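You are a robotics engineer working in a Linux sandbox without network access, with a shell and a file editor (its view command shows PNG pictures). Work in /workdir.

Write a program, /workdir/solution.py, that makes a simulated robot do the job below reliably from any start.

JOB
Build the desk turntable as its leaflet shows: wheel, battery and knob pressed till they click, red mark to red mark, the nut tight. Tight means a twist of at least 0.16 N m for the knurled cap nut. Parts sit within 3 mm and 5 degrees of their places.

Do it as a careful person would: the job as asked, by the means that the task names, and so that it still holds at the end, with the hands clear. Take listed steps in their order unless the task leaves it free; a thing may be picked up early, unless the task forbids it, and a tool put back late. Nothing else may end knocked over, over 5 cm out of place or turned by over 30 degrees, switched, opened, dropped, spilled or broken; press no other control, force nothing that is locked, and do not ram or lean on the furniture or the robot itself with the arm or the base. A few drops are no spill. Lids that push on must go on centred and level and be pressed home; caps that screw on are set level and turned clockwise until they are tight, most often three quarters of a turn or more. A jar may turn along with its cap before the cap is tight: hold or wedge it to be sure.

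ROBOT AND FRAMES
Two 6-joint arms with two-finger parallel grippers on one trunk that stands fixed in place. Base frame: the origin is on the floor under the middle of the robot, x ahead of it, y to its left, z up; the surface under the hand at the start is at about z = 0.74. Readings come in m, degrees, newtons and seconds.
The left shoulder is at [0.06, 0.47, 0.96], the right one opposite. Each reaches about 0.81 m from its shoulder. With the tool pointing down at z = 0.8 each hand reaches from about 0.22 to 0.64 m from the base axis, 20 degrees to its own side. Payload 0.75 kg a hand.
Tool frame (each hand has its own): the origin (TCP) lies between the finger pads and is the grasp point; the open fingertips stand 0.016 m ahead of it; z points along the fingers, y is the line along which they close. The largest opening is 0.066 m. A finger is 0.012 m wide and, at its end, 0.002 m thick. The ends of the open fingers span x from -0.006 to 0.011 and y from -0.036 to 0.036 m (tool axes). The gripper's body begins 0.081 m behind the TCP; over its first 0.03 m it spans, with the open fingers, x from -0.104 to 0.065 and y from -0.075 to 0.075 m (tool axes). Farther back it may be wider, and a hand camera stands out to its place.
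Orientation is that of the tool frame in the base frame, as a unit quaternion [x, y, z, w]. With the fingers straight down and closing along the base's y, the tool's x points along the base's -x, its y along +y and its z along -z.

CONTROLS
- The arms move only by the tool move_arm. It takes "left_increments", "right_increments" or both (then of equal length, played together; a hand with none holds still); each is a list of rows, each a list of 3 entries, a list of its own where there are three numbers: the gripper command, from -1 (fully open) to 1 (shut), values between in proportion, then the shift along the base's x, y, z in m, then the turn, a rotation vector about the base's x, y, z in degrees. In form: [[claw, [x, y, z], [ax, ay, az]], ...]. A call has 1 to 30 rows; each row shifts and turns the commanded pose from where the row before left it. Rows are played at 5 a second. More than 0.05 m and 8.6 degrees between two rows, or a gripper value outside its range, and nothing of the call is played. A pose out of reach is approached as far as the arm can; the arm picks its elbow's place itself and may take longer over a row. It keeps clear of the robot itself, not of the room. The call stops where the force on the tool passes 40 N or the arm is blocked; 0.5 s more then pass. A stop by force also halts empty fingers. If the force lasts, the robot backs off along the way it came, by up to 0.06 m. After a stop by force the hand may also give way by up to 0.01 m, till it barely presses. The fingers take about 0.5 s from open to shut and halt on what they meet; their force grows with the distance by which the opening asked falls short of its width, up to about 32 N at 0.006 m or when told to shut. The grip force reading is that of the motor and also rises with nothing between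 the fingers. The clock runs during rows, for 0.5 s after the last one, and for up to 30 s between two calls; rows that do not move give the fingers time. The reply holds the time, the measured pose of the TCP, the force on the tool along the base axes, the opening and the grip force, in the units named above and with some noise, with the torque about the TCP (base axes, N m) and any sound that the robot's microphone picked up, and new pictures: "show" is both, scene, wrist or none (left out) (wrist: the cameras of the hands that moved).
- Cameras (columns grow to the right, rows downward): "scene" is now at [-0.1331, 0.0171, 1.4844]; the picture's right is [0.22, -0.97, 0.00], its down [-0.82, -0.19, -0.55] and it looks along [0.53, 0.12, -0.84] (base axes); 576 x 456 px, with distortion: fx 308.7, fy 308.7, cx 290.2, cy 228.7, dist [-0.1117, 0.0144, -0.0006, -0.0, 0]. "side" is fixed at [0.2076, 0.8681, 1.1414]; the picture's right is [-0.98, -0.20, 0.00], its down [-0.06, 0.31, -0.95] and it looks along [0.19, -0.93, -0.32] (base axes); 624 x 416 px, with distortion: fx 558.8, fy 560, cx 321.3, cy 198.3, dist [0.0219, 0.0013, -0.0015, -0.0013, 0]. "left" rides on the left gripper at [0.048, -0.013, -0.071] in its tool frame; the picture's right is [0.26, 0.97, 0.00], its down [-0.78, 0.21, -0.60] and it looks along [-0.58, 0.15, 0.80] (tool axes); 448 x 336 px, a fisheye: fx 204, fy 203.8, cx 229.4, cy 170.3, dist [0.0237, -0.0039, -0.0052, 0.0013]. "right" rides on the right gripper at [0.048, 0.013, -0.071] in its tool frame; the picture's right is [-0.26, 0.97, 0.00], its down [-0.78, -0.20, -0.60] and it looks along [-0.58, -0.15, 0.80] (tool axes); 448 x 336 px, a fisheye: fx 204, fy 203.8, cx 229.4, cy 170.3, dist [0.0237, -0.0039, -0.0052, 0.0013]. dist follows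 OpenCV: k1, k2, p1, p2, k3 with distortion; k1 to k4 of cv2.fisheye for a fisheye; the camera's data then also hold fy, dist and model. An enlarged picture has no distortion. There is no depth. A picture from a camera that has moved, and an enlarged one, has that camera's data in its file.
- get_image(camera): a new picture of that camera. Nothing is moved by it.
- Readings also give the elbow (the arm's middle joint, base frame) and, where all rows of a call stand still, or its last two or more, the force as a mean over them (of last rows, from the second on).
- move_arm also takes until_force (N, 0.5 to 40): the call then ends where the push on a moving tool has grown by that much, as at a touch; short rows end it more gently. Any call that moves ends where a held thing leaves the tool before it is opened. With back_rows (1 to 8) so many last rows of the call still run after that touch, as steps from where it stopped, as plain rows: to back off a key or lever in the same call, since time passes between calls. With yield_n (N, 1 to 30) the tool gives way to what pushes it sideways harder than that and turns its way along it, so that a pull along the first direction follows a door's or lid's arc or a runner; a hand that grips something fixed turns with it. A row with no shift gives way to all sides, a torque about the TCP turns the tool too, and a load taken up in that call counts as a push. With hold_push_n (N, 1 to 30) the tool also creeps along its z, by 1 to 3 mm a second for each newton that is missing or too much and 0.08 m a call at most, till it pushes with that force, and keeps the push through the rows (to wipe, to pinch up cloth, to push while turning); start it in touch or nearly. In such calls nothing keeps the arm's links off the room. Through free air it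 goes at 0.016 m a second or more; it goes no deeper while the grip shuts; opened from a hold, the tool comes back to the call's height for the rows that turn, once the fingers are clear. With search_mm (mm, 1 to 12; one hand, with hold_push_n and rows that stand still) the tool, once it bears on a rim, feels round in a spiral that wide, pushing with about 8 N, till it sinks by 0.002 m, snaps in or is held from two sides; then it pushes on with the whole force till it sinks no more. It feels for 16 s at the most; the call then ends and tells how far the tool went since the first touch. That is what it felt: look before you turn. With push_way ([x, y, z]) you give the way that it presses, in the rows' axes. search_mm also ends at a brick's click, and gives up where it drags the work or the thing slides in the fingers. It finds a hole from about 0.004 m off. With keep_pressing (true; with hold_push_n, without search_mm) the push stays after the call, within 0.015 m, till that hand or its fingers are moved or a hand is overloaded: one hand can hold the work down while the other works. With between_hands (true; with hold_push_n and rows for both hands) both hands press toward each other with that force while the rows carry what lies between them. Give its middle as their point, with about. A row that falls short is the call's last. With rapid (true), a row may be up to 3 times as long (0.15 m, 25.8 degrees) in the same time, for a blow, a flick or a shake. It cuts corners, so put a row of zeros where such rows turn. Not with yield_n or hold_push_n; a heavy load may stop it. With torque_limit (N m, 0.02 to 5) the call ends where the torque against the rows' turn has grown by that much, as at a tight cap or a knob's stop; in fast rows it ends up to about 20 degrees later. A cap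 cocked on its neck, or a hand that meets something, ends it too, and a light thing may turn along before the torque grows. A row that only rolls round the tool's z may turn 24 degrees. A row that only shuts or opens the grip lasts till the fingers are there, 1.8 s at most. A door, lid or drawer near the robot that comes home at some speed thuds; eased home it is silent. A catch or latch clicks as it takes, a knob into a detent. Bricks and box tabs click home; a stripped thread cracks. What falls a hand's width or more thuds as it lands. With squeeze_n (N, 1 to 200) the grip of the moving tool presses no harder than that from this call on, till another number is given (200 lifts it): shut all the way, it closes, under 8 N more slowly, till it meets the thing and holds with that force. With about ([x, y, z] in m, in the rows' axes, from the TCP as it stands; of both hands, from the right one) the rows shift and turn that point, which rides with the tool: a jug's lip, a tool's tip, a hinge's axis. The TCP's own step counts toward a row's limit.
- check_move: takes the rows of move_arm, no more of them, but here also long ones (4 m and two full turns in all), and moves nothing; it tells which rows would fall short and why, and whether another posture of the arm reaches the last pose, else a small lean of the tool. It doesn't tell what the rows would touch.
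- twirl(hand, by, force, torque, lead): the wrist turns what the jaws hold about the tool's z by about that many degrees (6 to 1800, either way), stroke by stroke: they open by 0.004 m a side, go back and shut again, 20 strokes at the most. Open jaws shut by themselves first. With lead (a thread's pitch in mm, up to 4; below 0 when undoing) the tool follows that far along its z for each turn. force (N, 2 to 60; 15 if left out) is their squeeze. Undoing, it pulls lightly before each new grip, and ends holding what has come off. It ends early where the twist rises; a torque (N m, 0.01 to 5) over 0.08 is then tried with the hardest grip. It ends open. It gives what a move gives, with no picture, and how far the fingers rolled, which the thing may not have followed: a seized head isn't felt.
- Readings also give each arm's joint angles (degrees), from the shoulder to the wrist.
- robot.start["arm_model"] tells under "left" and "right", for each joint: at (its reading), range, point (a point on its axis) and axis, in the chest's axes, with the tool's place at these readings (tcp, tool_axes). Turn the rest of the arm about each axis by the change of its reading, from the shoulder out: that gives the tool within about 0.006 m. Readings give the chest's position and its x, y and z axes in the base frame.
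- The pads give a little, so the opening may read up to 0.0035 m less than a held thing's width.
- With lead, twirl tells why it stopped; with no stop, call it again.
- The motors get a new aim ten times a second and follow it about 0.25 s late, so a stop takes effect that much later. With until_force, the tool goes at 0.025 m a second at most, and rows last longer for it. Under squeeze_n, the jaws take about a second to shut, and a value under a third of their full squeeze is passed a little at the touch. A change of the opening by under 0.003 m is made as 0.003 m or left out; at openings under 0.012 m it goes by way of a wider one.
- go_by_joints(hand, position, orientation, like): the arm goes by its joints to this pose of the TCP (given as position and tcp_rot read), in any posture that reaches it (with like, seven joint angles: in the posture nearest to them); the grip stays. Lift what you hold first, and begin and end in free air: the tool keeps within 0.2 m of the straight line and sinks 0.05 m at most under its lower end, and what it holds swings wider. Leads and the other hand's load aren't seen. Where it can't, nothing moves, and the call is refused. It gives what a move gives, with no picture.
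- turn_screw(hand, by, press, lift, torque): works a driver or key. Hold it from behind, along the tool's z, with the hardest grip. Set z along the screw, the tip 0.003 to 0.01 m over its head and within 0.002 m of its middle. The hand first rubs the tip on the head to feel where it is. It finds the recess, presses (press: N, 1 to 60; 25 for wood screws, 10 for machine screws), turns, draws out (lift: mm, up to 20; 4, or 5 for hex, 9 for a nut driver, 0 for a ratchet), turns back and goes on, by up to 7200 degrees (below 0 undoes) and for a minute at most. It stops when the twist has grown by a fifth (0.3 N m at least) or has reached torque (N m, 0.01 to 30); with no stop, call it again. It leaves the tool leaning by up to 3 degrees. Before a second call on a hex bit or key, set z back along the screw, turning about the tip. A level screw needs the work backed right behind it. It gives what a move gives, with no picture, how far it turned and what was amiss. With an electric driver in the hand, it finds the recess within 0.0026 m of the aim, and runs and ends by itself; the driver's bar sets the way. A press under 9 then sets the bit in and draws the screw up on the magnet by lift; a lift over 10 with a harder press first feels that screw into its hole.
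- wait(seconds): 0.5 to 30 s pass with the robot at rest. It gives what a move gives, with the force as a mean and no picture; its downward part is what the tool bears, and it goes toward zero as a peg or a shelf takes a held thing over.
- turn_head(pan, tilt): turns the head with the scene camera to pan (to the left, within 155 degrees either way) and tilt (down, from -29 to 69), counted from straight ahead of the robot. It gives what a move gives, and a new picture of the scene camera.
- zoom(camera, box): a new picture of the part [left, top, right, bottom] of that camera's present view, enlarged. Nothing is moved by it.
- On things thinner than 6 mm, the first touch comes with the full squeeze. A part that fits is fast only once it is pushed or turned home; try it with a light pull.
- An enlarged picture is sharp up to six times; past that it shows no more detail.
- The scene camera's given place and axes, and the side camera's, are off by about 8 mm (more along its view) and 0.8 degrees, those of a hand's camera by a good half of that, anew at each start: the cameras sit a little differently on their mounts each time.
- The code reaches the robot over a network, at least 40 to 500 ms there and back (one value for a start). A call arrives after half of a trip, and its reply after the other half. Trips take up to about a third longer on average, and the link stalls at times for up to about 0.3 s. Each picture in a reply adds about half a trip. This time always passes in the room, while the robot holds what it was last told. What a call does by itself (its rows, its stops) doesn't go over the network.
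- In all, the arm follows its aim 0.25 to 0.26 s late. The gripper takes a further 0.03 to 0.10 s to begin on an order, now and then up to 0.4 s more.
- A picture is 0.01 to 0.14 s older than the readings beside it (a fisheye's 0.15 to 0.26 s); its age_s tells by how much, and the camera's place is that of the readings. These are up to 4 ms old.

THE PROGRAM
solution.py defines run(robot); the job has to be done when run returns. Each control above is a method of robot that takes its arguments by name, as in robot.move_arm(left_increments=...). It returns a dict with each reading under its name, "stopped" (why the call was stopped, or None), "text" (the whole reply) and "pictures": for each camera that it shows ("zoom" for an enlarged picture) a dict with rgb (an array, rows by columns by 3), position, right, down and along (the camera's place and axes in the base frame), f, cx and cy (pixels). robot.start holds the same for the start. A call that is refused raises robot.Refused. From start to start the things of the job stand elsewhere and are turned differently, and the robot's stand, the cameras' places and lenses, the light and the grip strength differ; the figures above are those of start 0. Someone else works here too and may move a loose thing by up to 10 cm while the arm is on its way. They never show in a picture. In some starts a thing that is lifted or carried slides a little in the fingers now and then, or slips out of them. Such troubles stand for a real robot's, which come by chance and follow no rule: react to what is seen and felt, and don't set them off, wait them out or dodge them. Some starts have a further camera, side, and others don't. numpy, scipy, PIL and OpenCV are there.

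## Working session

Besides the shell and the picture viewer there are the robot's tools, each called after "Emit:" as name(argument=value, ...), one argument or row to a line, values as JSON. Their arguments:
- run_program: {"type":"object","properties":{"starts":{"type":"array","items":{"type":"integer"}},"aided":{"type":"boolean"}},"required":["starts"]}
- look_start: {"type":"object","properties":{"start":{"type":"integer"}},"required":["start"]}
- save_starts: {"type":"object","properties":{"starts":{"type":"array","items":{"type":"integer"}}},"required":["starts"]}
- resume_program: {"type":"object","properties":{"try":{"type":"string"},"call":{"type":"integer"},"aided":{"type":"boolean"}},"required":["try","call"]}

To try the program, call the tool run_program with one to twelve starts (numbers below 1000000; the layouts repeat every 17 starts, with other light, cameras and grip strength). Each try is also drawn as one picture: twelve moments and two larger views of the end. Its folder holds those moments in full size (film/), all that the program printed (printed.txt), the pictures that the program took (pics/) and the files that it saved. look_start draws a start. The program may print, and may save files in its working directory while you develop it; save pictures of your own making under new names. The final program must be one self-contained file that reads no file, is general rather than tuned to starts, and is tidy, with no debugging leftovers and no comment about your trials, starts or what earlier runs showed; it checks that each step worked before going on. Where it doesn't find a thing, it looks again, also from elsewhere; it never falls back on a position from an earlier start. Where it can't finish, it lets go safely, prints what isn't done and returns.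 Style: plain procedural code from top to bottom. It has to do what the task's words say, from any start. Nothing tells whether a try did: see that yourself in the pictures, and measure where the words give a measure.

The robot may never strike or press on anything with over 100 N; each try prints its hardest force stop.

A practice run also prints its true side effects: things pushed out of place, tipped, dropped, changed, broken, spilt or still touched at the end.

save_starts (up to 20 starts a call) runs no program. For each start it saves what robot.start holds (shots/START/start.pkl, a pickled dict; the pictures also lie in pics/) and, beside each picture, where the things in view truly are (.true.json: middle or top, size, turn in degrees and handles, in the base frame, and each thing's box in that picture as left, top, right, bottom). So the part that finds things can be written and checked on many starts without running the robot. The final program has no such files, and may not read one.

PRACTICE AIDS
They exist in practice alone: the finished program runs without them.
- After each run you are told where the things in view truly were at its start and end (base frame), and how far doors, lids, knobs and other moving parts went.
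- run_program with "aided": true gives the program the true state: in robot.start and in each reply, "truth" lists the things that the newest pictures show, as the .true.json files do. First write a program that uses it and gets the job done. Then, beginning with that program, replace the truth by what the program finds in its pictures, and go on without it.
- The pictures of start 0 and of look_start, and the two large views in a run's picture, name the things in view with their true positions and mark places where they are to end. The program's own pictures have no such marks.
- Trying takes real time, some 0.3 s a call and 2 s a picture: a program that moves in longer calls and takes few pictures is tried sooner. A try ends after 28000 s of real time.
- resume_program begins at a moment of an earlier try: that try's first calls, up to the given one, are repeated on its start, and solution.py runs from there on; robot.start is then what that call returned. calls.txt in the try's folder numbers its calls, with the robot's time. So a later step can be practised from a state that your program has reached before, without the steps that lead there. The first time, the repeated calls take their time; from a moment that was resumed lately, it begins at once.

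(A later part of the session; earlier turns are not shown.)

View /workdir/v/a.png

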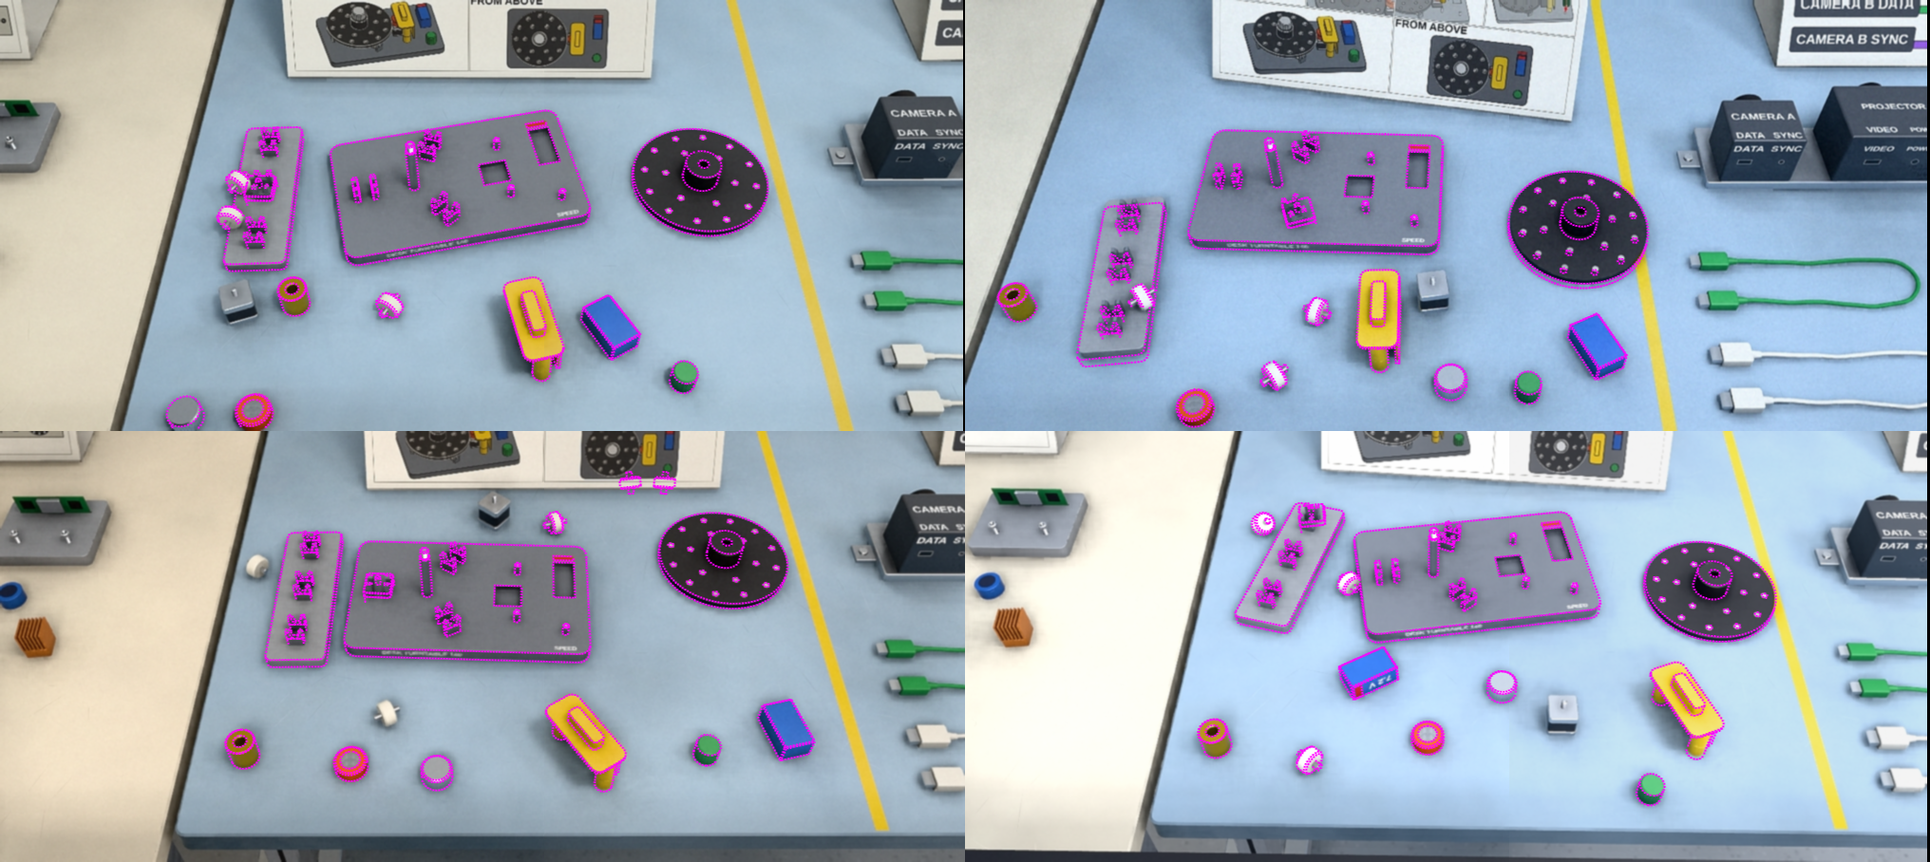

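```bash
cd /workdir && ls -la . src dev runs && cat build.sh && cat src/1_geometry.py src/2_things.py
```

```text
.:
total 92
drwxr-xr-x  9 agent agent 4096 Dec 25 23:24 .
drwxr-xr-x 22 root  root  4096 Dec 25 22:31 ..
-rwxr-xr-x  1 agent agent   90 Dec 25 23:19 build.sh
drwxr-xr-x  3 agent agent 4096 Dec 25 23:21 dev
-rw-r--r--  1 agent agent  570 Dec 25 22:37 montage.py
drwxr-xr-x  2 agent agent 4096 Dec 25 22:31 pics
drwxr-xr-x 17 agent agent 4096 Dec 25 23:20 runs
drwxr-xr-x 19 agent agent 4096 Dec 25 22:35 shots
-rw-r--r--  1 agent agent 1517 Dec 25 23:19 solution.py
drwxr-xr-x  2 agent agent 4096 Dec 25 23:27 src
drwxr-xr-x  3 agent agent 4096 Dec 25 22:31 start0
-rw-r--r--  1 agent agent  904 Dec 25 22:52 t1.py
-rw-r--r--  1 agent agent 1677 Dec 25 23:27 t10.py
-rw-r--r--  1 agent agent 1764 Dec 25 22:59 t2.py
-rw-r--r--  1 agent agent 1389 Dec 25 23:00 t3.py
-rw-r--r--  1 agent agent  946 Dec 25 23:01 t4.py
-rw-r--r--  1 agent agent 1010 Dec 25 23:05 t5.py
-rw-r--r--  1 agent agent 2284 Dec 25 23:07 t6.py
-rw-r--r--  1 agent agent 1742 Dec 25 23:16 t7.py
-rw-r--r--  1 agent agent 1661 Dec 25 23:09 t8.py
-rw-r--r--  1 agent agent  617 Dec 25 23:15 t9.py
drwxr-xr-x  2 agent agent 4096 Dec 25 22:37 v

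dev:
total 268
drwxr-xr-x 3 agent agent   4096 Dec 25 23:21 .
drwxr-xr-x 9 agent agent   4096 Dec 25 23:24 ..
drwxr-xr-x 2 agent agent   4096 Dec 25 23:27 __pycache__
-rw-r--r-- 1 agent agent 160537 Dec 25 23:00 base.pkl
-rw-r--r-- 1 agent agent   1159 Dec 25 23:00 data.py
-rw-r--r-- 1 agent agent   2051 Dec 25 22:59 fing.pkl
-rw-r--r-- 1 agent agent   1881 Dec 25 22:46 kin.py
-rw-r--r-- 1 agent agent  40137 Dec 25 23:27 main.py
-rw-r--r-- 1 agent agent   2508 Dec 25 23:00 models.py
-rw-r--r-- 1 agent agent    962 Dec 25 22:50 ortho.py
-rw-r--r-- 1 agent agent   2548 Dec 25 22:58 parfit.py
-rw-r--r-- 1 agent agent   2311 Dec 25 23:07 parts0.py
-rw-r--r-- 1 agent agent    989 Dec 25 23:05 plot.py
-rw-r--r-- 1 agent agent    739 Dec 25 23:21 show.py
-rw-r--r-- 1 agent agent    299 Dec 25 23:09 truth.py
-rw-r--r-- 1 agent agent   7900 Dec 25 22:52 vis.py
-rw-r--r-- 1 agent agent   1634 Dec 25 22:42 x0.py
-rw-r--r-- 1 agent agent   2490 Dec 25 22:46 x1.py

runs:
total 68
drwxr-xr-x 17 agent agent 4096 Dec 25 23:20 .
drwxr-xr-x  9 agent agent 4096 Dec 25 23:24 ..
drwxr-xr-x  3 agent agent 4096 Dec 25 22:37 002_start1
drwxr-xr-x  4 agent agent 4096 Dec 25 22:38 003_start0
drwxr-xr-x  4 agent agent 4096 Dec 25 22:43 004_start0
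drwxr-xr-x  4 agent agent 4096 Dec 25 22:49 005_start0
drwxr-xr-x  4 agent agent 4096 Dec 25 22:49 005_start15
drwxr-xr-x  4 agent agent 4096 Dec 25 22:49 005_start9
drwxr-xr-x  4 agent agent 4096 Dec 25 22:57 006_start15
drwxr-xr-x  4 agent agent 4096 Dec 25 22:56 006_start4
drwxr-xr-x  4 agent agent 4096 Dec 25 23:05 007_start0
drwxr-xr-x  4 agent agent 4096 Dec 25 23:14 008_start3
drwxr-xr-x  4 agent agent 4096 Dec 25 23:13 008_start8
drwxr-xr-x  4 agent agent 4096 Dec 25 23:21 009_start18
drwxr-xr-x  4 agent agent 4096 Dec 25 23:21 009_start20
drwxr-xr-x  4 agent agent 4096 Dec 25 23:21 009_start22
drwxr-xr-x  4 agent agent 4096 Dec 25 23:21 009_start30

src:
total 64
drwxr-xr-x 2 agent agent 4096 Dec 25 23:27 .
drwxr-xr-x 9 agent agent 4096 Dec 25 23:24 ..
-rw-r--r-- 1 agent agent 5773 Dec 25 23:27 1_geometry.py
-rw-r--r-- 1 agent agent 5944 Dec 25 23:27 2_things.py
-rw-r--r-- 1 agent agent 6025 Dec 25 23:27 3_arms.py
-rw-r--r-- 1 agent agent 8472 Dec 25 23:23 4_seeing.py
-rw-r--r-- 1 agent agent 9803 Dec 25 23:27 5_finding.py
-rw-r--r-- 1 agent agent 4120 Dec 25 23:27 7_calibrate.py
#!/bin/sh
cd /workdir; cat src/[1-9]*.py > dev/main.py; python3 -m py_compile dev/main.py
"""Builds the desk turntable.

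Every part is found by fitting its outline to the pictures. The base is pulled into easy reach,
and the parts are fitted in the leaflet's order, each one checked before the next.
Lengths are in mm, angles in degrees, forces in N; a pose is a 4 x 4 matrix.
"""
import cv2
import numpy as np
from numpy.linalg import inv, norm
from scipy.optimize import least_squares
from scipy.spatial import ConvexHull
from scipy.spatial.transform import Rotation

TABLE = 740.0
SIDE = {'left': 1, 'right': -1}
UP = np.array([0.0, 0.0, 1.0])

ARMS = {}    # for each hand: its readings, its command, its calibration and what it holds
THINGS = {}  # the pose of each thing that lies on the table
WORLD = {}   # the work area, the head camera's data, and the part that went into each finished step


# ---------------------------------------------------------------- geometry

def unit(v):
    return v / (norm(v, axis=-1, keepdims=True) + 1e-12)


def shift(p):
    T = np.eye(4)
    T[:3, 3] = p
    return T


def turn(axis, angle):
    """A turn about axis 0, 1 or 2."""
    T = np.eye(4)
    i, j = (axis + 1) % 3, (axis + 2) % 3
    T[i, i] = T[j, j] = np.cos(np.radians(angle))
    T[j, i] = np.sin(np.radians(angle))
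    T[i, j] = -T[j, i]
    return T


def pose(R, p):
    T = shift(p)
    T[:3, :3] = R
    return T


def apply(T, points):
    return np.asarray(points, float) @ T[:3, :3].T + T[:3, 3]


def raised(T, height):
    return shift(UP * height) @ T


def twisted(T, step, about):
    """T shifted by step[:3] and turned by step[3:] about a point."""
    R = Rotation.from_rotvec(step[3:], degrees=True).as_matrix()
    return pose(R, about + step[:3] - R @ about) @ T


def offset(T, start, about=None):
    """The step by which twisted() takes start to T."""
    about = start[:3, 3] if about is None else about
    D = T @ inv(start)
    return np.r_[apply(D, about) - about, Rotation.from_matrix(D[:3, :3]).as_rotvec(degrees=True)]


def angle_between(a, b):
    return np.degrees(np.arccos(np.clip(unit(a) @ unit(b), -1, 1)))


def heading(v):
    return np.degrees(np.arctan2(v[1], v[0]))


def on_table(x, y, yaw=0):
    return shift([x, y, TABLE]) @ turn(2, yaw)


# ---------------------------------------------------------------- shapes
# A shape has edges (two ends and the normals of the two faces) and convex solids.

def circle(r, z, x=0, y=0, n=32):
    a = np.arange(n) * 2 * np.pi / n
    r = r / np.cos(np.pi / n) ** 0.67
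    return np.c_[x + r * np.cos(a), y + r * np.sin(a), np.full(n, z)]


def rectangle(width, length, z, x=0, y=0, r=0, n=6):
    corners = [(1, 1), (-1, 1), (-1, -1), (1, -1)]
    return np.array([[x + sx * (width / 2 - r) + r * np.cos(a), y + sy * (length / 2 - r) + r * np.sin(a), z]
                     for k, (sx, sy) in enumerate(corners)
                     for a in (k + np.linspace(0, 1, n if r else 1)) * np.pi / 2])


def solid(points):
    """The convex hull of the points, without edges."""
    points = np.array(points, float)
    planes = np.unique(ConvexHull(points).equations.round(4), axis=0)
    middle = (points.min(0) + points.max(0)) / 2
    body = planes[:, :3], -planes[:, 3], middle, norm(points - middle, axis=1).max()
    return {'edges': np.zeros((0, 4, 3)), 'solids': [body]}


def loft(*rings):
    """The convex body through rings of equally many points."""
    v = np.array(rings, float)
    w = np.roll(v, -1, 1)
    side = unit(np.cross(w[1:] - v[:-1], v[1:] - w[:-1]))
    cap = np.tile(UP, (1, v.shape[1], 1))
    face = np.concatenate([-cap, side, cap])
    edges = np.concatenate([np.stack([v, w, face[:-1], face[1:]], 2).reshape(-1, 4, 3),
                            np.stack([v[:-1], v[1:], side, np.roll(side, 1, 1)], 2).reshape(-1, 4, 3)])
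    return {'edges': edges, 'solids': solid(v.reshape(-1, 3))['solids']}


def lathe(*profile, x=0, y=0, n=32):
    return loft(*[circle(r, z, x, y, n) for r, z in profile])


def block(width, length, bottom, top, x=0, y=0, r=0):
    return loft(rectangle(width, length, bottom, x, y, r), rectangle(width, length, top, x, y, r))


def mark(ring, normal=UP, closed=True):
    """A line drawn on a face."""
    v = np.array(ring, float)
    n = np.tile(unit(np.array(normal, float)), (len(v), 1))
    edges = np.stack([v, np.roll(v, -1, 0), n, 0 * n], 1)
    return {'edges': edges if closed else edges[:-1], 'solids': []}


def moved(shape, T):
    R = T[:3, :3]
    edges = shape['edges'] @ R.T
    edges[:, :2] += T[:3, 3]
    return {'edges': edges,
            'solids': [(n @ R.T, d + n @ R.T @ T[:3, 3], apply(T, c), r) for n, d, c, r in shape['solids']]}


def join(*shapes):
    return {'edges': np.concatenate([np.zeros((0, 4, 3))] + [s['edges'] for s in shapes]),
            'solids': [body for s in shapes for body in s['solids']]}


def hidden(points, eye, solids, grow):
    """Which of the points have one of the solids, grown by a margin, between them and the eye."""
    result = np.zeros(len(points), bool)
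    if not solids or not len(points):
        return result
    ray = eye - points
    way = unit(ray)
    to_solid = np.array([body[2] for body in solids])[:, None] - points
    along = np.maximum((to_solid * way).sum(2), 0)
    reach = np.array([body[3] for body in solids])[:, None] + 1.5 * max(grow, 0)
    near = (to_solid ** 2).sum(2) - along ** 2 < reach ** 2
    for i in np.nonzero(near.any(1))[0]:
        normals, distances = solids[i][:2]
        k = np.nonzero(near[i] & ~result)[0]
        rate = ray[k] @ normals.T
        t = (distances + grow - points[k] @ normals.T) / np.where(np.abs(rate) < 1e-9, 1e-9, rate)
        enters = np.where(rate <= -1e-9, t, 0).max(1, initial=0)
        result[k] = enters < np.where(rate > -1e-9, t, 1).min(1, initial=1)
    return result


# ---------------------------------------------------------------- the kit
# Each part's own frame has z up as it is fitted and its origin under its middle;
# a roller's has z along the axle and its origin in the middle.

SPINDLE = np.array([-45.0, 0.0, 0.0])
FORKS = [shift(SPINDLE) @ turn(2, a) @ shift([50, 0, 0]) for a in (180, 60, -60)]


def fork_shape(floor):
    pieces = []
    for x in (-9.3, 9.3):
        pieces.append(block(5, 15.7, floor, floor + 11.7, x))
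        pieces += [loft(rectangle(5, 5.5, floor + 11.7, x, side * 5.1), rectangle(5, 2.9, floor + 21, x, side * 6.6))
                   for side in (-1, 1)]
    return join(*pieces)


def pin_shape(x, y, top):
    return lathe((2.9, 14), (2.9, top - 0.8), (2.1, top), x=x, y=y, n=16)


def dots_shape(count, radius):
    return join(*[mark(circle(3, 8.01, x, y, n=10)) for x, y, _ in circle(radius, 0, n=count) * np.cos(np.pi / count) ** 0.67])


SHAPES = {
    'base': join(
        block(250, 150, 0, 14, r=12.2),
        lathe((5, 14), (5, 70.3), (4.3, 71), x=-45, n=20), lathe((4, 71), (4, 79.8), (2.8, 81), x=-45, n=20),
        mark(rectangle(28.6, 28.6, 14.01, 40.3)), mark(rectangle(22.6, 50.5, 14.01, 100, 25)),
        mark(rectangle(22, 6.3, 14.1, 100, 56.6)),
        pin_shape(50, 33, 28), pin_shape(50, -33, 28), pin_shape(100, -48, 26),
        *[moved(fork_shape(14), T) for T in FORKS]),
    'holder': join(
        block(60, 180, 0, 12, r=6),
        *[moved(fork_shape(11), shift([0, y, 0]) @ turn(2, 90)) for y in (-60, 0, 60)]),
    'roller': join(
        lathe((10.5, -6), (12, -4.5), (12, 4.5), (10.5, 6)), lathe((3, -12.7), (3, 12.7), n=16)),
    'motor': join(
        loft(rectangle(26, 26, 0, r=2), rectangle(28, 28, 1, r=3), rectangle(28, 28, 6.5, r=3)),
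        block(27.9, 27.9, 6.5, 23.5, r=3),
        loft(rectangle(28, 28, 23.5, r=3), rectangle(28, 28, 29.4, r=3), rectangle(26.8, 26.8, 30, r=2.4)),
        lathe((2.45, 30), (2.45, 39.4), (1.85, 40), n=16)),
    'bearing': join(
        lathe((13, 0), (13, 26.5), (12.5, 27)), mark(circle(6.2, 27.01)), mark(circle(6.2, -0.01), -UP)),
    'wheel': join(
        lathe((13.5, 0), (15, 1.5), (15, 12.5), (13.5, 14)), mark(circle(9, 14.01))),
    'platter': join(
        lathe((70, 0), (70, 8), n=48), lathe((18, 8), (18, 30)), mark(circle(5.4, 30.01)),
        dots_shape(12, 58.2), dots_shape(6, 36.1)),
    'nut': lathe((14, 0), (14, 14.5), (12.5, 16)),
    'guard': join(
        block(36, 82, 41.5, 44, r=8), block(12, 40, 44, 56, r=3.2), block(3, 64, 0, 41.5, x=16.3),
        lathe((8, 0), (8, 41.5), y=33, n=20), lathe((8, 0), (8, 41.5), y=-33, n=20)),
    'knob': lathe((11, 0), (11, 18.5), (9.5, 20)),
    'battery': join(
        loft(rectangle(20, 48, 0, r=0.3, n=2), rectangle(22, 50, 1, r=1, n=2),
             rectangle(22, 50, 29, r=1, n=2), rectangle(20, 48, 30, r=0.3, n=2)),
        mark(rectangle(19, 8.2, 30.05, y=19))),
}

MIDDLES = {kind: (shape['edges'][:, 0].min(0) + shape['edges'][:, 0].max(0)) / 2 for kind, shape in SHAPES.items()}
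SIZES = {kind: norm(shape['edges'][:, 0] - MIDDLES[kind], axis=1).max() for kind, shape in SHAPES.items()}

NAMES = ['base', 'platter', 'holder', 'guard', 'battery', 'wheel', 'knob', 'bearing', 'motor',
         'roller 1', 'roller 2', 'roller 3', 'nut']

# Colour against the mat (logarithms of red / green, blue / green and brightness), and its spread.
TONES = {
    'base': ((0.09, -0.02, -0.3), (0.04, 0.04, 0.25)),
    'holder': ((0.09, -0.02, -0.3), (0.04, 0.04, 0.25)),
    'platter': ((0.12, -0.04, -1.25), (0.15, 0.15, 0.45)),
    'guard': ((0.3, -1.35, -0.45), (0.15, 0.45, 0.45)),
    'battery': ((-0.55, 0.5, -0.5), (0.35, 0.2, 0.5)),
    'wheel': ((1.0, -0.6, -0.6), (0.4, 0.45, 0.5)),
    'knob': ((-0.6, -0.53, -0.55), (0.25, 0.15, 0.5)),
    'bearing': ((0.25, -1.4, -0.75), (0.12, 0.5, 0.45)),
    'motor': ((0.05, 0.0, -1.4), (0.2, 0.2, 0.5)),
    'roller': ((0.13, -0.14, 0.15), (0.05, 0.05, 0.25)),
    'nut': ((0.095, -0.05, -0.02), (0.035, 0.04, 0.3)),
}

# The ways a thing may lie, the usual ones first, and the turn after which it looks the same again (0: round).
UPRIGHT, ON_SIDE, UPSIDE_DOWN = np.eye(4), turn(1, 90), turn(1, 180)
RESTS = {
    'base': [(UPRIGHT, 360)],
    'holder': [(UPRIGHT, 180)],
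    'platter': [(UPRIGHT, 60)],
    'guard': [(UPRIGHT, 360)],
    'battery': [(ON_SIDE, 180), (UPRIGHT, 180), (turn(0, 90), 180)],
    'wheel': [(UPRIGHT, 0), (UPSIDE_DOWN, 0), (ON_SIDE, 360)],
    'knob': [(UPRIGHT, 0), (UPSIDE_DOWN, 0), (ON_SIDE, 360)],
    'bearing': [(UPRIGHT, 0), (ON_SIDE, 180)],
    'motor': [(UPRIGHT, 90), (ON_SIDE, 360)],
    'roller': [(ON_SIDE, 180), (turn(1, 43), 360), (UPRIGHT, 0)],
    'nut': [(UPRIGHT, 0), (UPSIDE_DOWN, 0), (ON_SIDE, 360)],
}

# The leaflet's steps: the part and its seat in the base's frame.
STEPS = [('roller', T @ shift([0, 0, 29]) @ turn(1, 90)) for T in FORKS] + [
    ('motor', shift([40.3, 0, 7])),
    ('bearing', shift(SPINDLE + 14 * UP)),
    ('wheel', shift([40.3, 0, 38])),
    ('platter', shift(SPINDLE + 41 * UP)),
    ('nut', shift(SPINDLE + 71 * UP)),
    ('guard', shift([50, 0, 14])),
    ('knob', shift([100, -48, 14])),
    ('battery', shift([100, 25, 6])),
]

# One finger in the tool's frame, the hand being shut: its outline in the hand's camera, and its body.
FINGER = join(
    mark([[-16.66, 3.91, -25], [-2.5, 0.07, 16], [7.76, 0.15, 17.4], [14.3, 16.3, -16.5]], (0.6, 0, -0.8), closed=False),
    solid([[-2.5, 0, 16], [7.8, 0, 17.4], [7.8, 1, 17.4], [-2.5, 1, 16],
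           [-20, 5, -35], [22, 5, -35], [-14, 25, -35], [18, 25, -35]]),
    solid([[-20, 5, -33], [21, 5, -29], [-14, 25, -33], [19, 24, -27], [26, 5, -36], [26, 24, -35], [28, 5, -45],
           [28, 26, -45], [-24, 6, -45], [-24, 26, -45], [22, 7, -81], [22, 26, -81], [-20, 7, -81], [-20, 26, -81]]))


def fingers_shape(opening):
    return join(*[moved(FINGER, pose(np.diag([1, side, 1]), [0, side * opening / 2, 0])) for side in (1, -1)])
```

```bash
cd /workdir && cat src/3_arms.py src/4_seeing.py
```

```text
# ---------------------------------------------------------------- arms
# Joints: waist, shoulder, elbow, forearm roll, wrist pitch, tool roll.

UPPER_ARM, ELBOW_BEND = np.hypot(60, 300), heading([300, 60])
FOREARM, HAND = 300.0, 199.7
WIDEST = 66.0
STIFFNESS = np.array([43, 265, 227, 78, 37, 10.4])   # N m / rad
PARKED = np.array([-5.0, -20, 115, 0, 85, 0])
FLANGE = shift([0.6, 0, 0])                          # the fingers' frame in that of the readings


def shoulder(hand):
    return np.array([60.0, 470.0 * SIDE[hand], 960.0])


def chain(hand, q):
    """The tool's pose, and the place and the axis of each joint."""
    s = -SIDE[hand]
    waist = shift(shoulder(hand)) @ turn(2, s * q[0])
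    elbow = waist @ turn(1, q[1]) @ shift([60, 0, 300]) @ turn(1, q[2] - 90)
    wrist = elbow @ shift([FOREARM, 0, 0]) @ turn(0, s * q[3])
    tool = wrist @ turn(1, q[4]) @ turn(0, s * q[5]) @ shift([HAND, 0, 0]) @ turn(1, 90)
    places = np.array([T[:3, 3] for T in (waist, waist, elbow, wrist, wrist, wrist)])
    axes = np.array([s * UP, waist[:3, 1], waist[:3, 1], s * wrist[:3, 0], wrist[:3, 1], s * tool[:3, 2]])
    return tool, places, axes


def forward(hand, q):
    return chain(hand, q)[0]


def inverse(hand, T):
    """The joint angles that give this tool pose; out of reach, those of the stretched arm."""
    s = -SIDE[hand]
    d = T[:3, 3] - HAND * T[:3, 2] - shoulder(hand)
    span = np.clip(norm(d), 50, UPPER_ARM + FOREARM - 0.01)
    lean = np.degrees(np.arccos((UPPER_ARM ** 2 + span ** 2 - FOREARM ** 2) / (2 * UPPER_ARM * span)))
    bend = np.degrees(np.arccos((span ** 2 - UPPER_ARM ** 2 - FOREARM ** 2) / (2 * UPPER_ARM * FOREARM)))
    upper = heading([d[2], norm(d[:2])]) - lean
    W = (turn(2, heading(d)) @ turn(1, upper + bend - 90)).T @ T @ turn(1, -90)
    return np.array([s * heading(d), upper - ELBOW_BEND, bend + ELBOW_BEND, s * heading([-W[2, 0], W[1, 0]]),
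                     np.degrees(np.arccos(np.clip(W[0, 0], -1, 1))), s * heading([W[0, 2], W[0, 1]])])


def joints_for(hand, T):
    """The joint readings at which the fingers truly have the pose T."""
    return inverse(hand, T @ inv(FLANGE)) - ARMS[hand]['zero']


def reading_error(hand):
    """What takes the pose that is read to the true one, in the arm's present posture."""
    arm = ARMS[hand]
    return forward(hand, arm['joints'] + arm['zero']) @ inv(forward(hand, arm['joints']))


def tool_pose(hand):
    return reading_error(hand) @ ARMS[hand]['read'] @ FLANGE


def note(reply):
    """Takes over the readings of a reply."""
    for hand, arm in ARMS.items():
        R = Rotation.from_quat(reply[hand + '_tcp_rot']).as_matrix()
        arm['read'] = pose(R, 1000 * np.array(reply[hand + '_position']))
        arm['joints'] = inverse(hand, arm['read'])
        arm['opening'] = 1000 * reply[hand + '_gripper_width']
    return reply


def command_for(hand, q, way, push=(0, 0, 0)):
    """The pose to ask for so that the joints, moving the given way, come to rest at q and push with a force."""
    tool, places, axes = chain(hand, q)
    reach = norm((places[3] - places[0])[:2]) / 1000
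    sag = np.array([0.1, 0.05 - 2.95 * reach, -0.12, 0, -0.2, 0.14])
    friction = np.array([0.11, 0.38 + 1.5 * reach, 0.43, 0.15, 0.25, 0.15])
    torque = np.cross(axes, tool[:3, 3] - places) @ push / 1000
    return forward(hand, q + sag + friction * way + np.degrees(torque / STIFFNESS) + ARMS[hand]['trim'])


def play(robot, hand, commands, still=2, **options):
    """Sends the hand through the commanded poses. Returns the last reply."""
    arm = ARMS[hand]
    rows = []
    for command in commands:
        step = offset(command, arm['command'])
        count = int(max(norm(step[:3]) / 48, norm(step[3:]) / 8.4)) + 1
        rows += [[arm['claw'], (step[:3] / count / 1000).tolist(), (step[3:] / count).tolist()]] * count
        arm['command'] = command
    rows += [[arm['claw'], [0, 0, 0], [0, 0, 0]]] * still
    for first in range(0, len(rows), 30):
        reply = note(robot.move_arm(**{hand + '_increments': rows[first:first + 30]}, **options))
        if reply['stopped']:
            arm['command'] = arm['read']
            break
    return reply


def ways(start, end):
    return np.clip((end - start) / 0.15, -1, 1)


def glide(robot, hand, *targets, pace=12, push=(0, 0, 0), still=2):
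    """Moves the fingers along straight lines through the target poses, by pace mm a row."""
    here, q = tool_pose(hand), ARMS[hand]['joints']
    commands = []
    for target in targets:
        step = offset(target, here)
        count = int(max(norm(step[:3]) / pace, norm(step[3:]) / 6)) + 1
        way = ways(q, joints_for(hand, target))
        for k in range(count + 1):
            q = joints_for(hand, twisted(here, step * k / count, here[:3, 3]))
            commands.append(command_for(hand, q, way, push))
        here = target
    return play(robot, hand, commands, still)


def settle(robot, hand, target, within=0.7, tries=4):
    """Brings the fingers to the target through free air, learning what the arm lacks of its command."""
    arm = ARMS[hand]
    for _ in range(tries):
        glide(robot, hand, target)
        arm['trim'] = np.clip(arm['trim'] + 0.5 * (joints_for(hand, target) - arm['joints']), -2, 2)
        error = offset(tool_pose(hand), target)
        if norm(error[:2]) < within and abs(error[2]) < 1.5 * within:
            return True
    return False


def set_jaws(robot, hand, opening, rows=3):
    ARMS[hand]['claw'] = 1 - 2 * min(opening, WIDEST) / WIDEST
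    return play(robot, hand, [], rows)


def jump(robot, hand, q):
    """Goes by the joints, high in free air; afterwards the command is known exactly."""
    arm = ARMS[hand]
    arm['command'], arm['trim'] = forward(hand, q), np.zeros(6)
    note(robot.go_by_joints(hand=hand, position=(arm['command'][:3, 3] / 1000).tolist(),
                            orientation=Rotation.from_matrix(arm['command'][:3, :3]).as_quat().tolist(),
                            like=np.insert(q, 2, 0).tolist()))


# ---------------------------------------------------------------- pictures

RIM = 60   # pixels round the edge maps


def camera_pose(picture):
    u, _, v = np.linalg.svd(np.c_[picture['right'], picture['down'], picture['along']])
    return pose(u @ v, 1000 * np.array(picture['position']))


def zoom(robot, camera, box):
    """An enlarged picture, with the camera's corrected pose and what of the robot hides things in it."""
    picture = robot.zoom(camera=camera, box=[int(edge) for edge in box])['pictures']['zoom']
    view = {'image': cv2.GaussianBlur(picture['rgb'].astype('f4'), (0, 0), 0.8), 'f': picture['f'],
            'centre': np.array([picture['cx'], picture['cy']]) - 0.5, 'given': camera_pose(picture), 'blinds': []}
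    if camera == 'scene':
        view['camera'] = view['given'] @ WORLD['head fix']
    else:
        arm = ARMS[camera]
        view['camera'] = reading_error(camera) @ view['given'] @ arm['eye fix']
        view['tool'] = view['camera'] @ inv(arm['eye'])
        view['blinds'] = moved(fingers_shape(arm['opening']), view['tool'])['solids']
    return view


def look(robot, camera, point, radius):
    """An enlarged picture of what lies within radius of the point."""
    if camera == 'scene':
        lens, place = WORLD['lens'], camera_pose(WORLD['lens']) @ WORLD['head fix']
    else:
        lens, place = ARMS[camera]['lens'], tool_pose(camera) @ ARMS[camera]['eye']
    p = apply(inv(place), point)
    rim = (p[:2] + radius * np.array([[-1, 0], [0, -1], [1, 0], [0, 1]])) / max(p[2], 20)
    r = norm(rim, axis=1, keepdims=True) + 1e-9
    rim *= np.arctan(r) / r if lens['model'] == 'fisheye' else 1 + lens['dist'][0] * r ** 2 + lens['dist'][1] * r ** 4
    edges = (rim * lens['f'] + [lens['cx'], lens['cy']])[[0, 1, 2, 3], [0, 1, 0, 1]]
    height, width = lens['rgb'].shape[:2]
    return zoom(robot, camera, np.clip(edges, [0, 0, 40, 40], [width - 40, height - 40, width, height]))


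def project(view, points):
    p = (points - view['camera'][:3, 3]) @ view['camera'][:3, :3]
    return view['f'] * p[..., :2] / np.maximum(p[..., 2:], 1e-3) + view['centre']


def in_picture(view, pixels, margin=3):
    height, width = view['image'].shape[:2]
    return ((pixels > margin) & (pixels < [width - 1 - margin, height - 1 - margin])).all(-1)


def sample(view, pixels):
    pixels = pixels.astype('f4')
    return cv2.remap(view['image'], pixels[..., 0], pixels[..., 1], cv2.INTER_LINEAR, borderMode=cv2.BORDER_REPLICATE)


def outline(shape, X, view, blinds=(), spacing=4):
    """Points along the edges that show of the shape at pose X: in its own frame, as pixels, and their normals."""
    eye = apply(inv(X), view['camera'][:3, 3])
    a, b, n1, n2 = shape['edges'].transpose(1, 0, 2)
    sight = eye - (a + b) / 2
    way = unit(sight)
    face1, face2 = (n1 * way).sum(1), (n2 * way).sum(1)
    crease = (face1 > 0) & ((n1 * n2).sum(1) < 0.9)
    shows = np.where(n2.any(1), ((face1 > 0) != (face2 > 0)) | crease, face1 > 0.12)
    length = shows * norm(np.cross(b - a, way), axis=1) * view['f'] / norm(sight, axis=1) / spacing
    ends = np.cumsum(length)
    at = np.arange(0.5, ends[-1])
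    k = np.searchsorted(ends, at)
    own = b[k] - ((ends[k] - at) / length[k])[:, None] * (b[k] - a[k])
    points = apply(X, own)
    pixels = project(view, points)
    seen = in_picture(view, pixels)
    seen[seen] = ~hidden(own[seen], eye, shape['solids'], -0.12)
    seen[seen] = ~hidden(points[seen], view['camera'][:3, 3], view['blinds'] + list(blinds), 0.5)
    along = unit(project(view, points + 0.1 * unit(b[k] - a[k]) @ X[:3, :3].T) - pixels)[seen]
    return own[seen], pixels[seen], np.c_[-along[:, 1], along[:, 0]]


def edges_across(view, pixels, normals, reach):
    """The four strongest edges along each normal: how far off they are, and how strong."""
    steps = np.arange(-reach - 2, reach + 3)
    line = pixels[:, None] + steps[:, None] * normals[:, None]
    along = np.c_[normals[:, 1], -normals[:, 0]][:, None]
    profile = sum(sample(view, line + t * along) for t in (-3, -1.5, 0, 1.5, 3)) / 5
    slope = norm(profile[:, 2:] - profile[:, :-2], axis=2) / 3.5
    before, here, after = slope[:, :-2], slope[:, 1:-1], slope[:, 2:]
    strength = np.where((here > before) & (here >= after) & (here > 1.6), here, 0)
    place = steps[2:-2] + 0.5 * (before - after) / np.minimum(before - 2 * here + after, -1e-6)
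    best = np.argsort(-strength, 1)[:, :4]
    strength = np.take_along_axis(strength, best, 1)
    return np.where(strength > 0.12 * strength[:, :1], np.take_along_axis(place, best, 1), 1e3), strength


def fit(shape, X, views, freedom, blinds=(), reaches=(8, 4, 3), expected=None, spacing=4):
    """Moves the shape from pose X onto the edges in the views. It keeps near the expected pose, by freedom
    (mm and degrees on each axis). Returns the pose and the share of its outline that lies on edges."""
    expected = X if expected is None else expected
    middle = shape['edges'][:, 0].mean(0)
    stiffness = np.diag(1 / np.array(freedom, float) ** 2)
    for reach in reaches:
        found = [(view, *outline(view.get('shape', shape), X, view, blinds, spacing)) for view in views]
        found = [(view, own, pixels, normals, *edges_across(view, pixels, normals, reach))
                 for view, own, pixels, normals in found if len(own) > 5]
        if not found:
            return X, 0.0
        for scale in np.geomspace(reach / 2, max(0.6, reach / 6), 5):
            about = apply(X, middle)
            A, b, misses = stiffness.copy(), -stiffness @ offset(X, expected, apply(expected, middle)), []
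            for view, own, pixels, normals, place, strength in found:
                points, camera = apply(X, own), view['camera']
                miss = place - ((project(view, points) - pixels) * normals).sum(1)[:, None]
                weight = np.minimum(strength / 6, 1) / (1 + (miss / scale) ** 2) ** 2
                best = np.arange(len(own)), weight.argmax(1)
                p = (points - camera[:3, 3]) @ camera[:3, :3]
                slope = np.c_[normals, -(normals * p[:, :2]).sum(1) / p[:, 2]] * view['f'] / p[:, 2:] @ camera[:3, :3].T
                J = np.c_[slope, np.radians(np.cross(points - about, slope))]
                A += J.T @ (J * weight[best][:, None])
                b += J.T @ (weight[best] * miss[best])
                misses.append(miss[best])
            X = twisted(X, np.linalg.solve(A, b), about)
    return X, float(np.exp(-np.concatenate(misses) ** 2 / 2).mean())


def edge_maps(view, shrink):
    """How clearly an edge runs in each of twelve directions at each pixel of the shrunken picture."""
    if shrink not in view:
        image = cv2.resize(view['image'], None, fx=1 / shrink, fy=1 / shrink, interpolation=cv2.INTER_AREA)
        gx, gy = cv2.Sobel(image, cv2.CV_32F, 1, 0) / 8, cv2.Sobel(image, cv2.CV_32F, 0, 1) / 8
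        xx, xy, yy = (gx * gx).mean(2), (gx * gy).mean(2), (gy * gy).mean(2)
        direction, strength = np.arctan2(2 * xy, xx - yy), np.sqrt(xx + yy)
        maps = [cv2.GaussianBlur(strength / (strength + 4) * np.maximum(np.cos(direction - k * np.pi / 6), 0) ** 2,
                                 (0, 0), 0.9) for k in range(12)]
        view[shrink] = np.array([np.pad(m - 0.7 * cv2.blur(m, (9, 9)), RIM) for m in maps])
    return view[shrink]


def slide(shape, X, view, radius, blinds=(), shrink=2, level=True):
    """Slides the outline over the picture, up to radius mm. Returns the best match and the pose there,
    which keeps its height if level is set and its distance if not."""
    own, pixels, normals = outline(shape, X, view, blinds, 2 * shrink)
    if len(own) < 8:
        return 0.0, X
    camera, middle = view['camera'], apply(X, own.mean(0))
    pixel = shrink * apply(inv(camera), middle)[2] / view['f']
    span = min(int(radius / pixel) + 1, RIM - 1)
    maps = edge_maps(view, shrink)
    directions = np.round(np.arctan2(normals[:, 1], normals[:, 0]) * 12 / np.pi).astype(int) % 12
    score = np.zeros((2 * span + 1, 2 * span + 1), 'f4')
    for k, (x, y) in zip(directions, np.round((pixels + 0.5) / shrink - 0.5).astype(int) + RIM - span):
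        score += maps[k, y:y + 2 * span + 1, x:x + 2 * span + 1]
    _, best, _, where = cv2.minMaxLoc(score)
    step = camera[:3, :2] @ (np.array(where) - span) * pixel
    if level:
        ray = middle + step - camera[:3, 3]
        step -= ray * step[2] / ray[2]
    return best / len(own), shift(step) @ X
```

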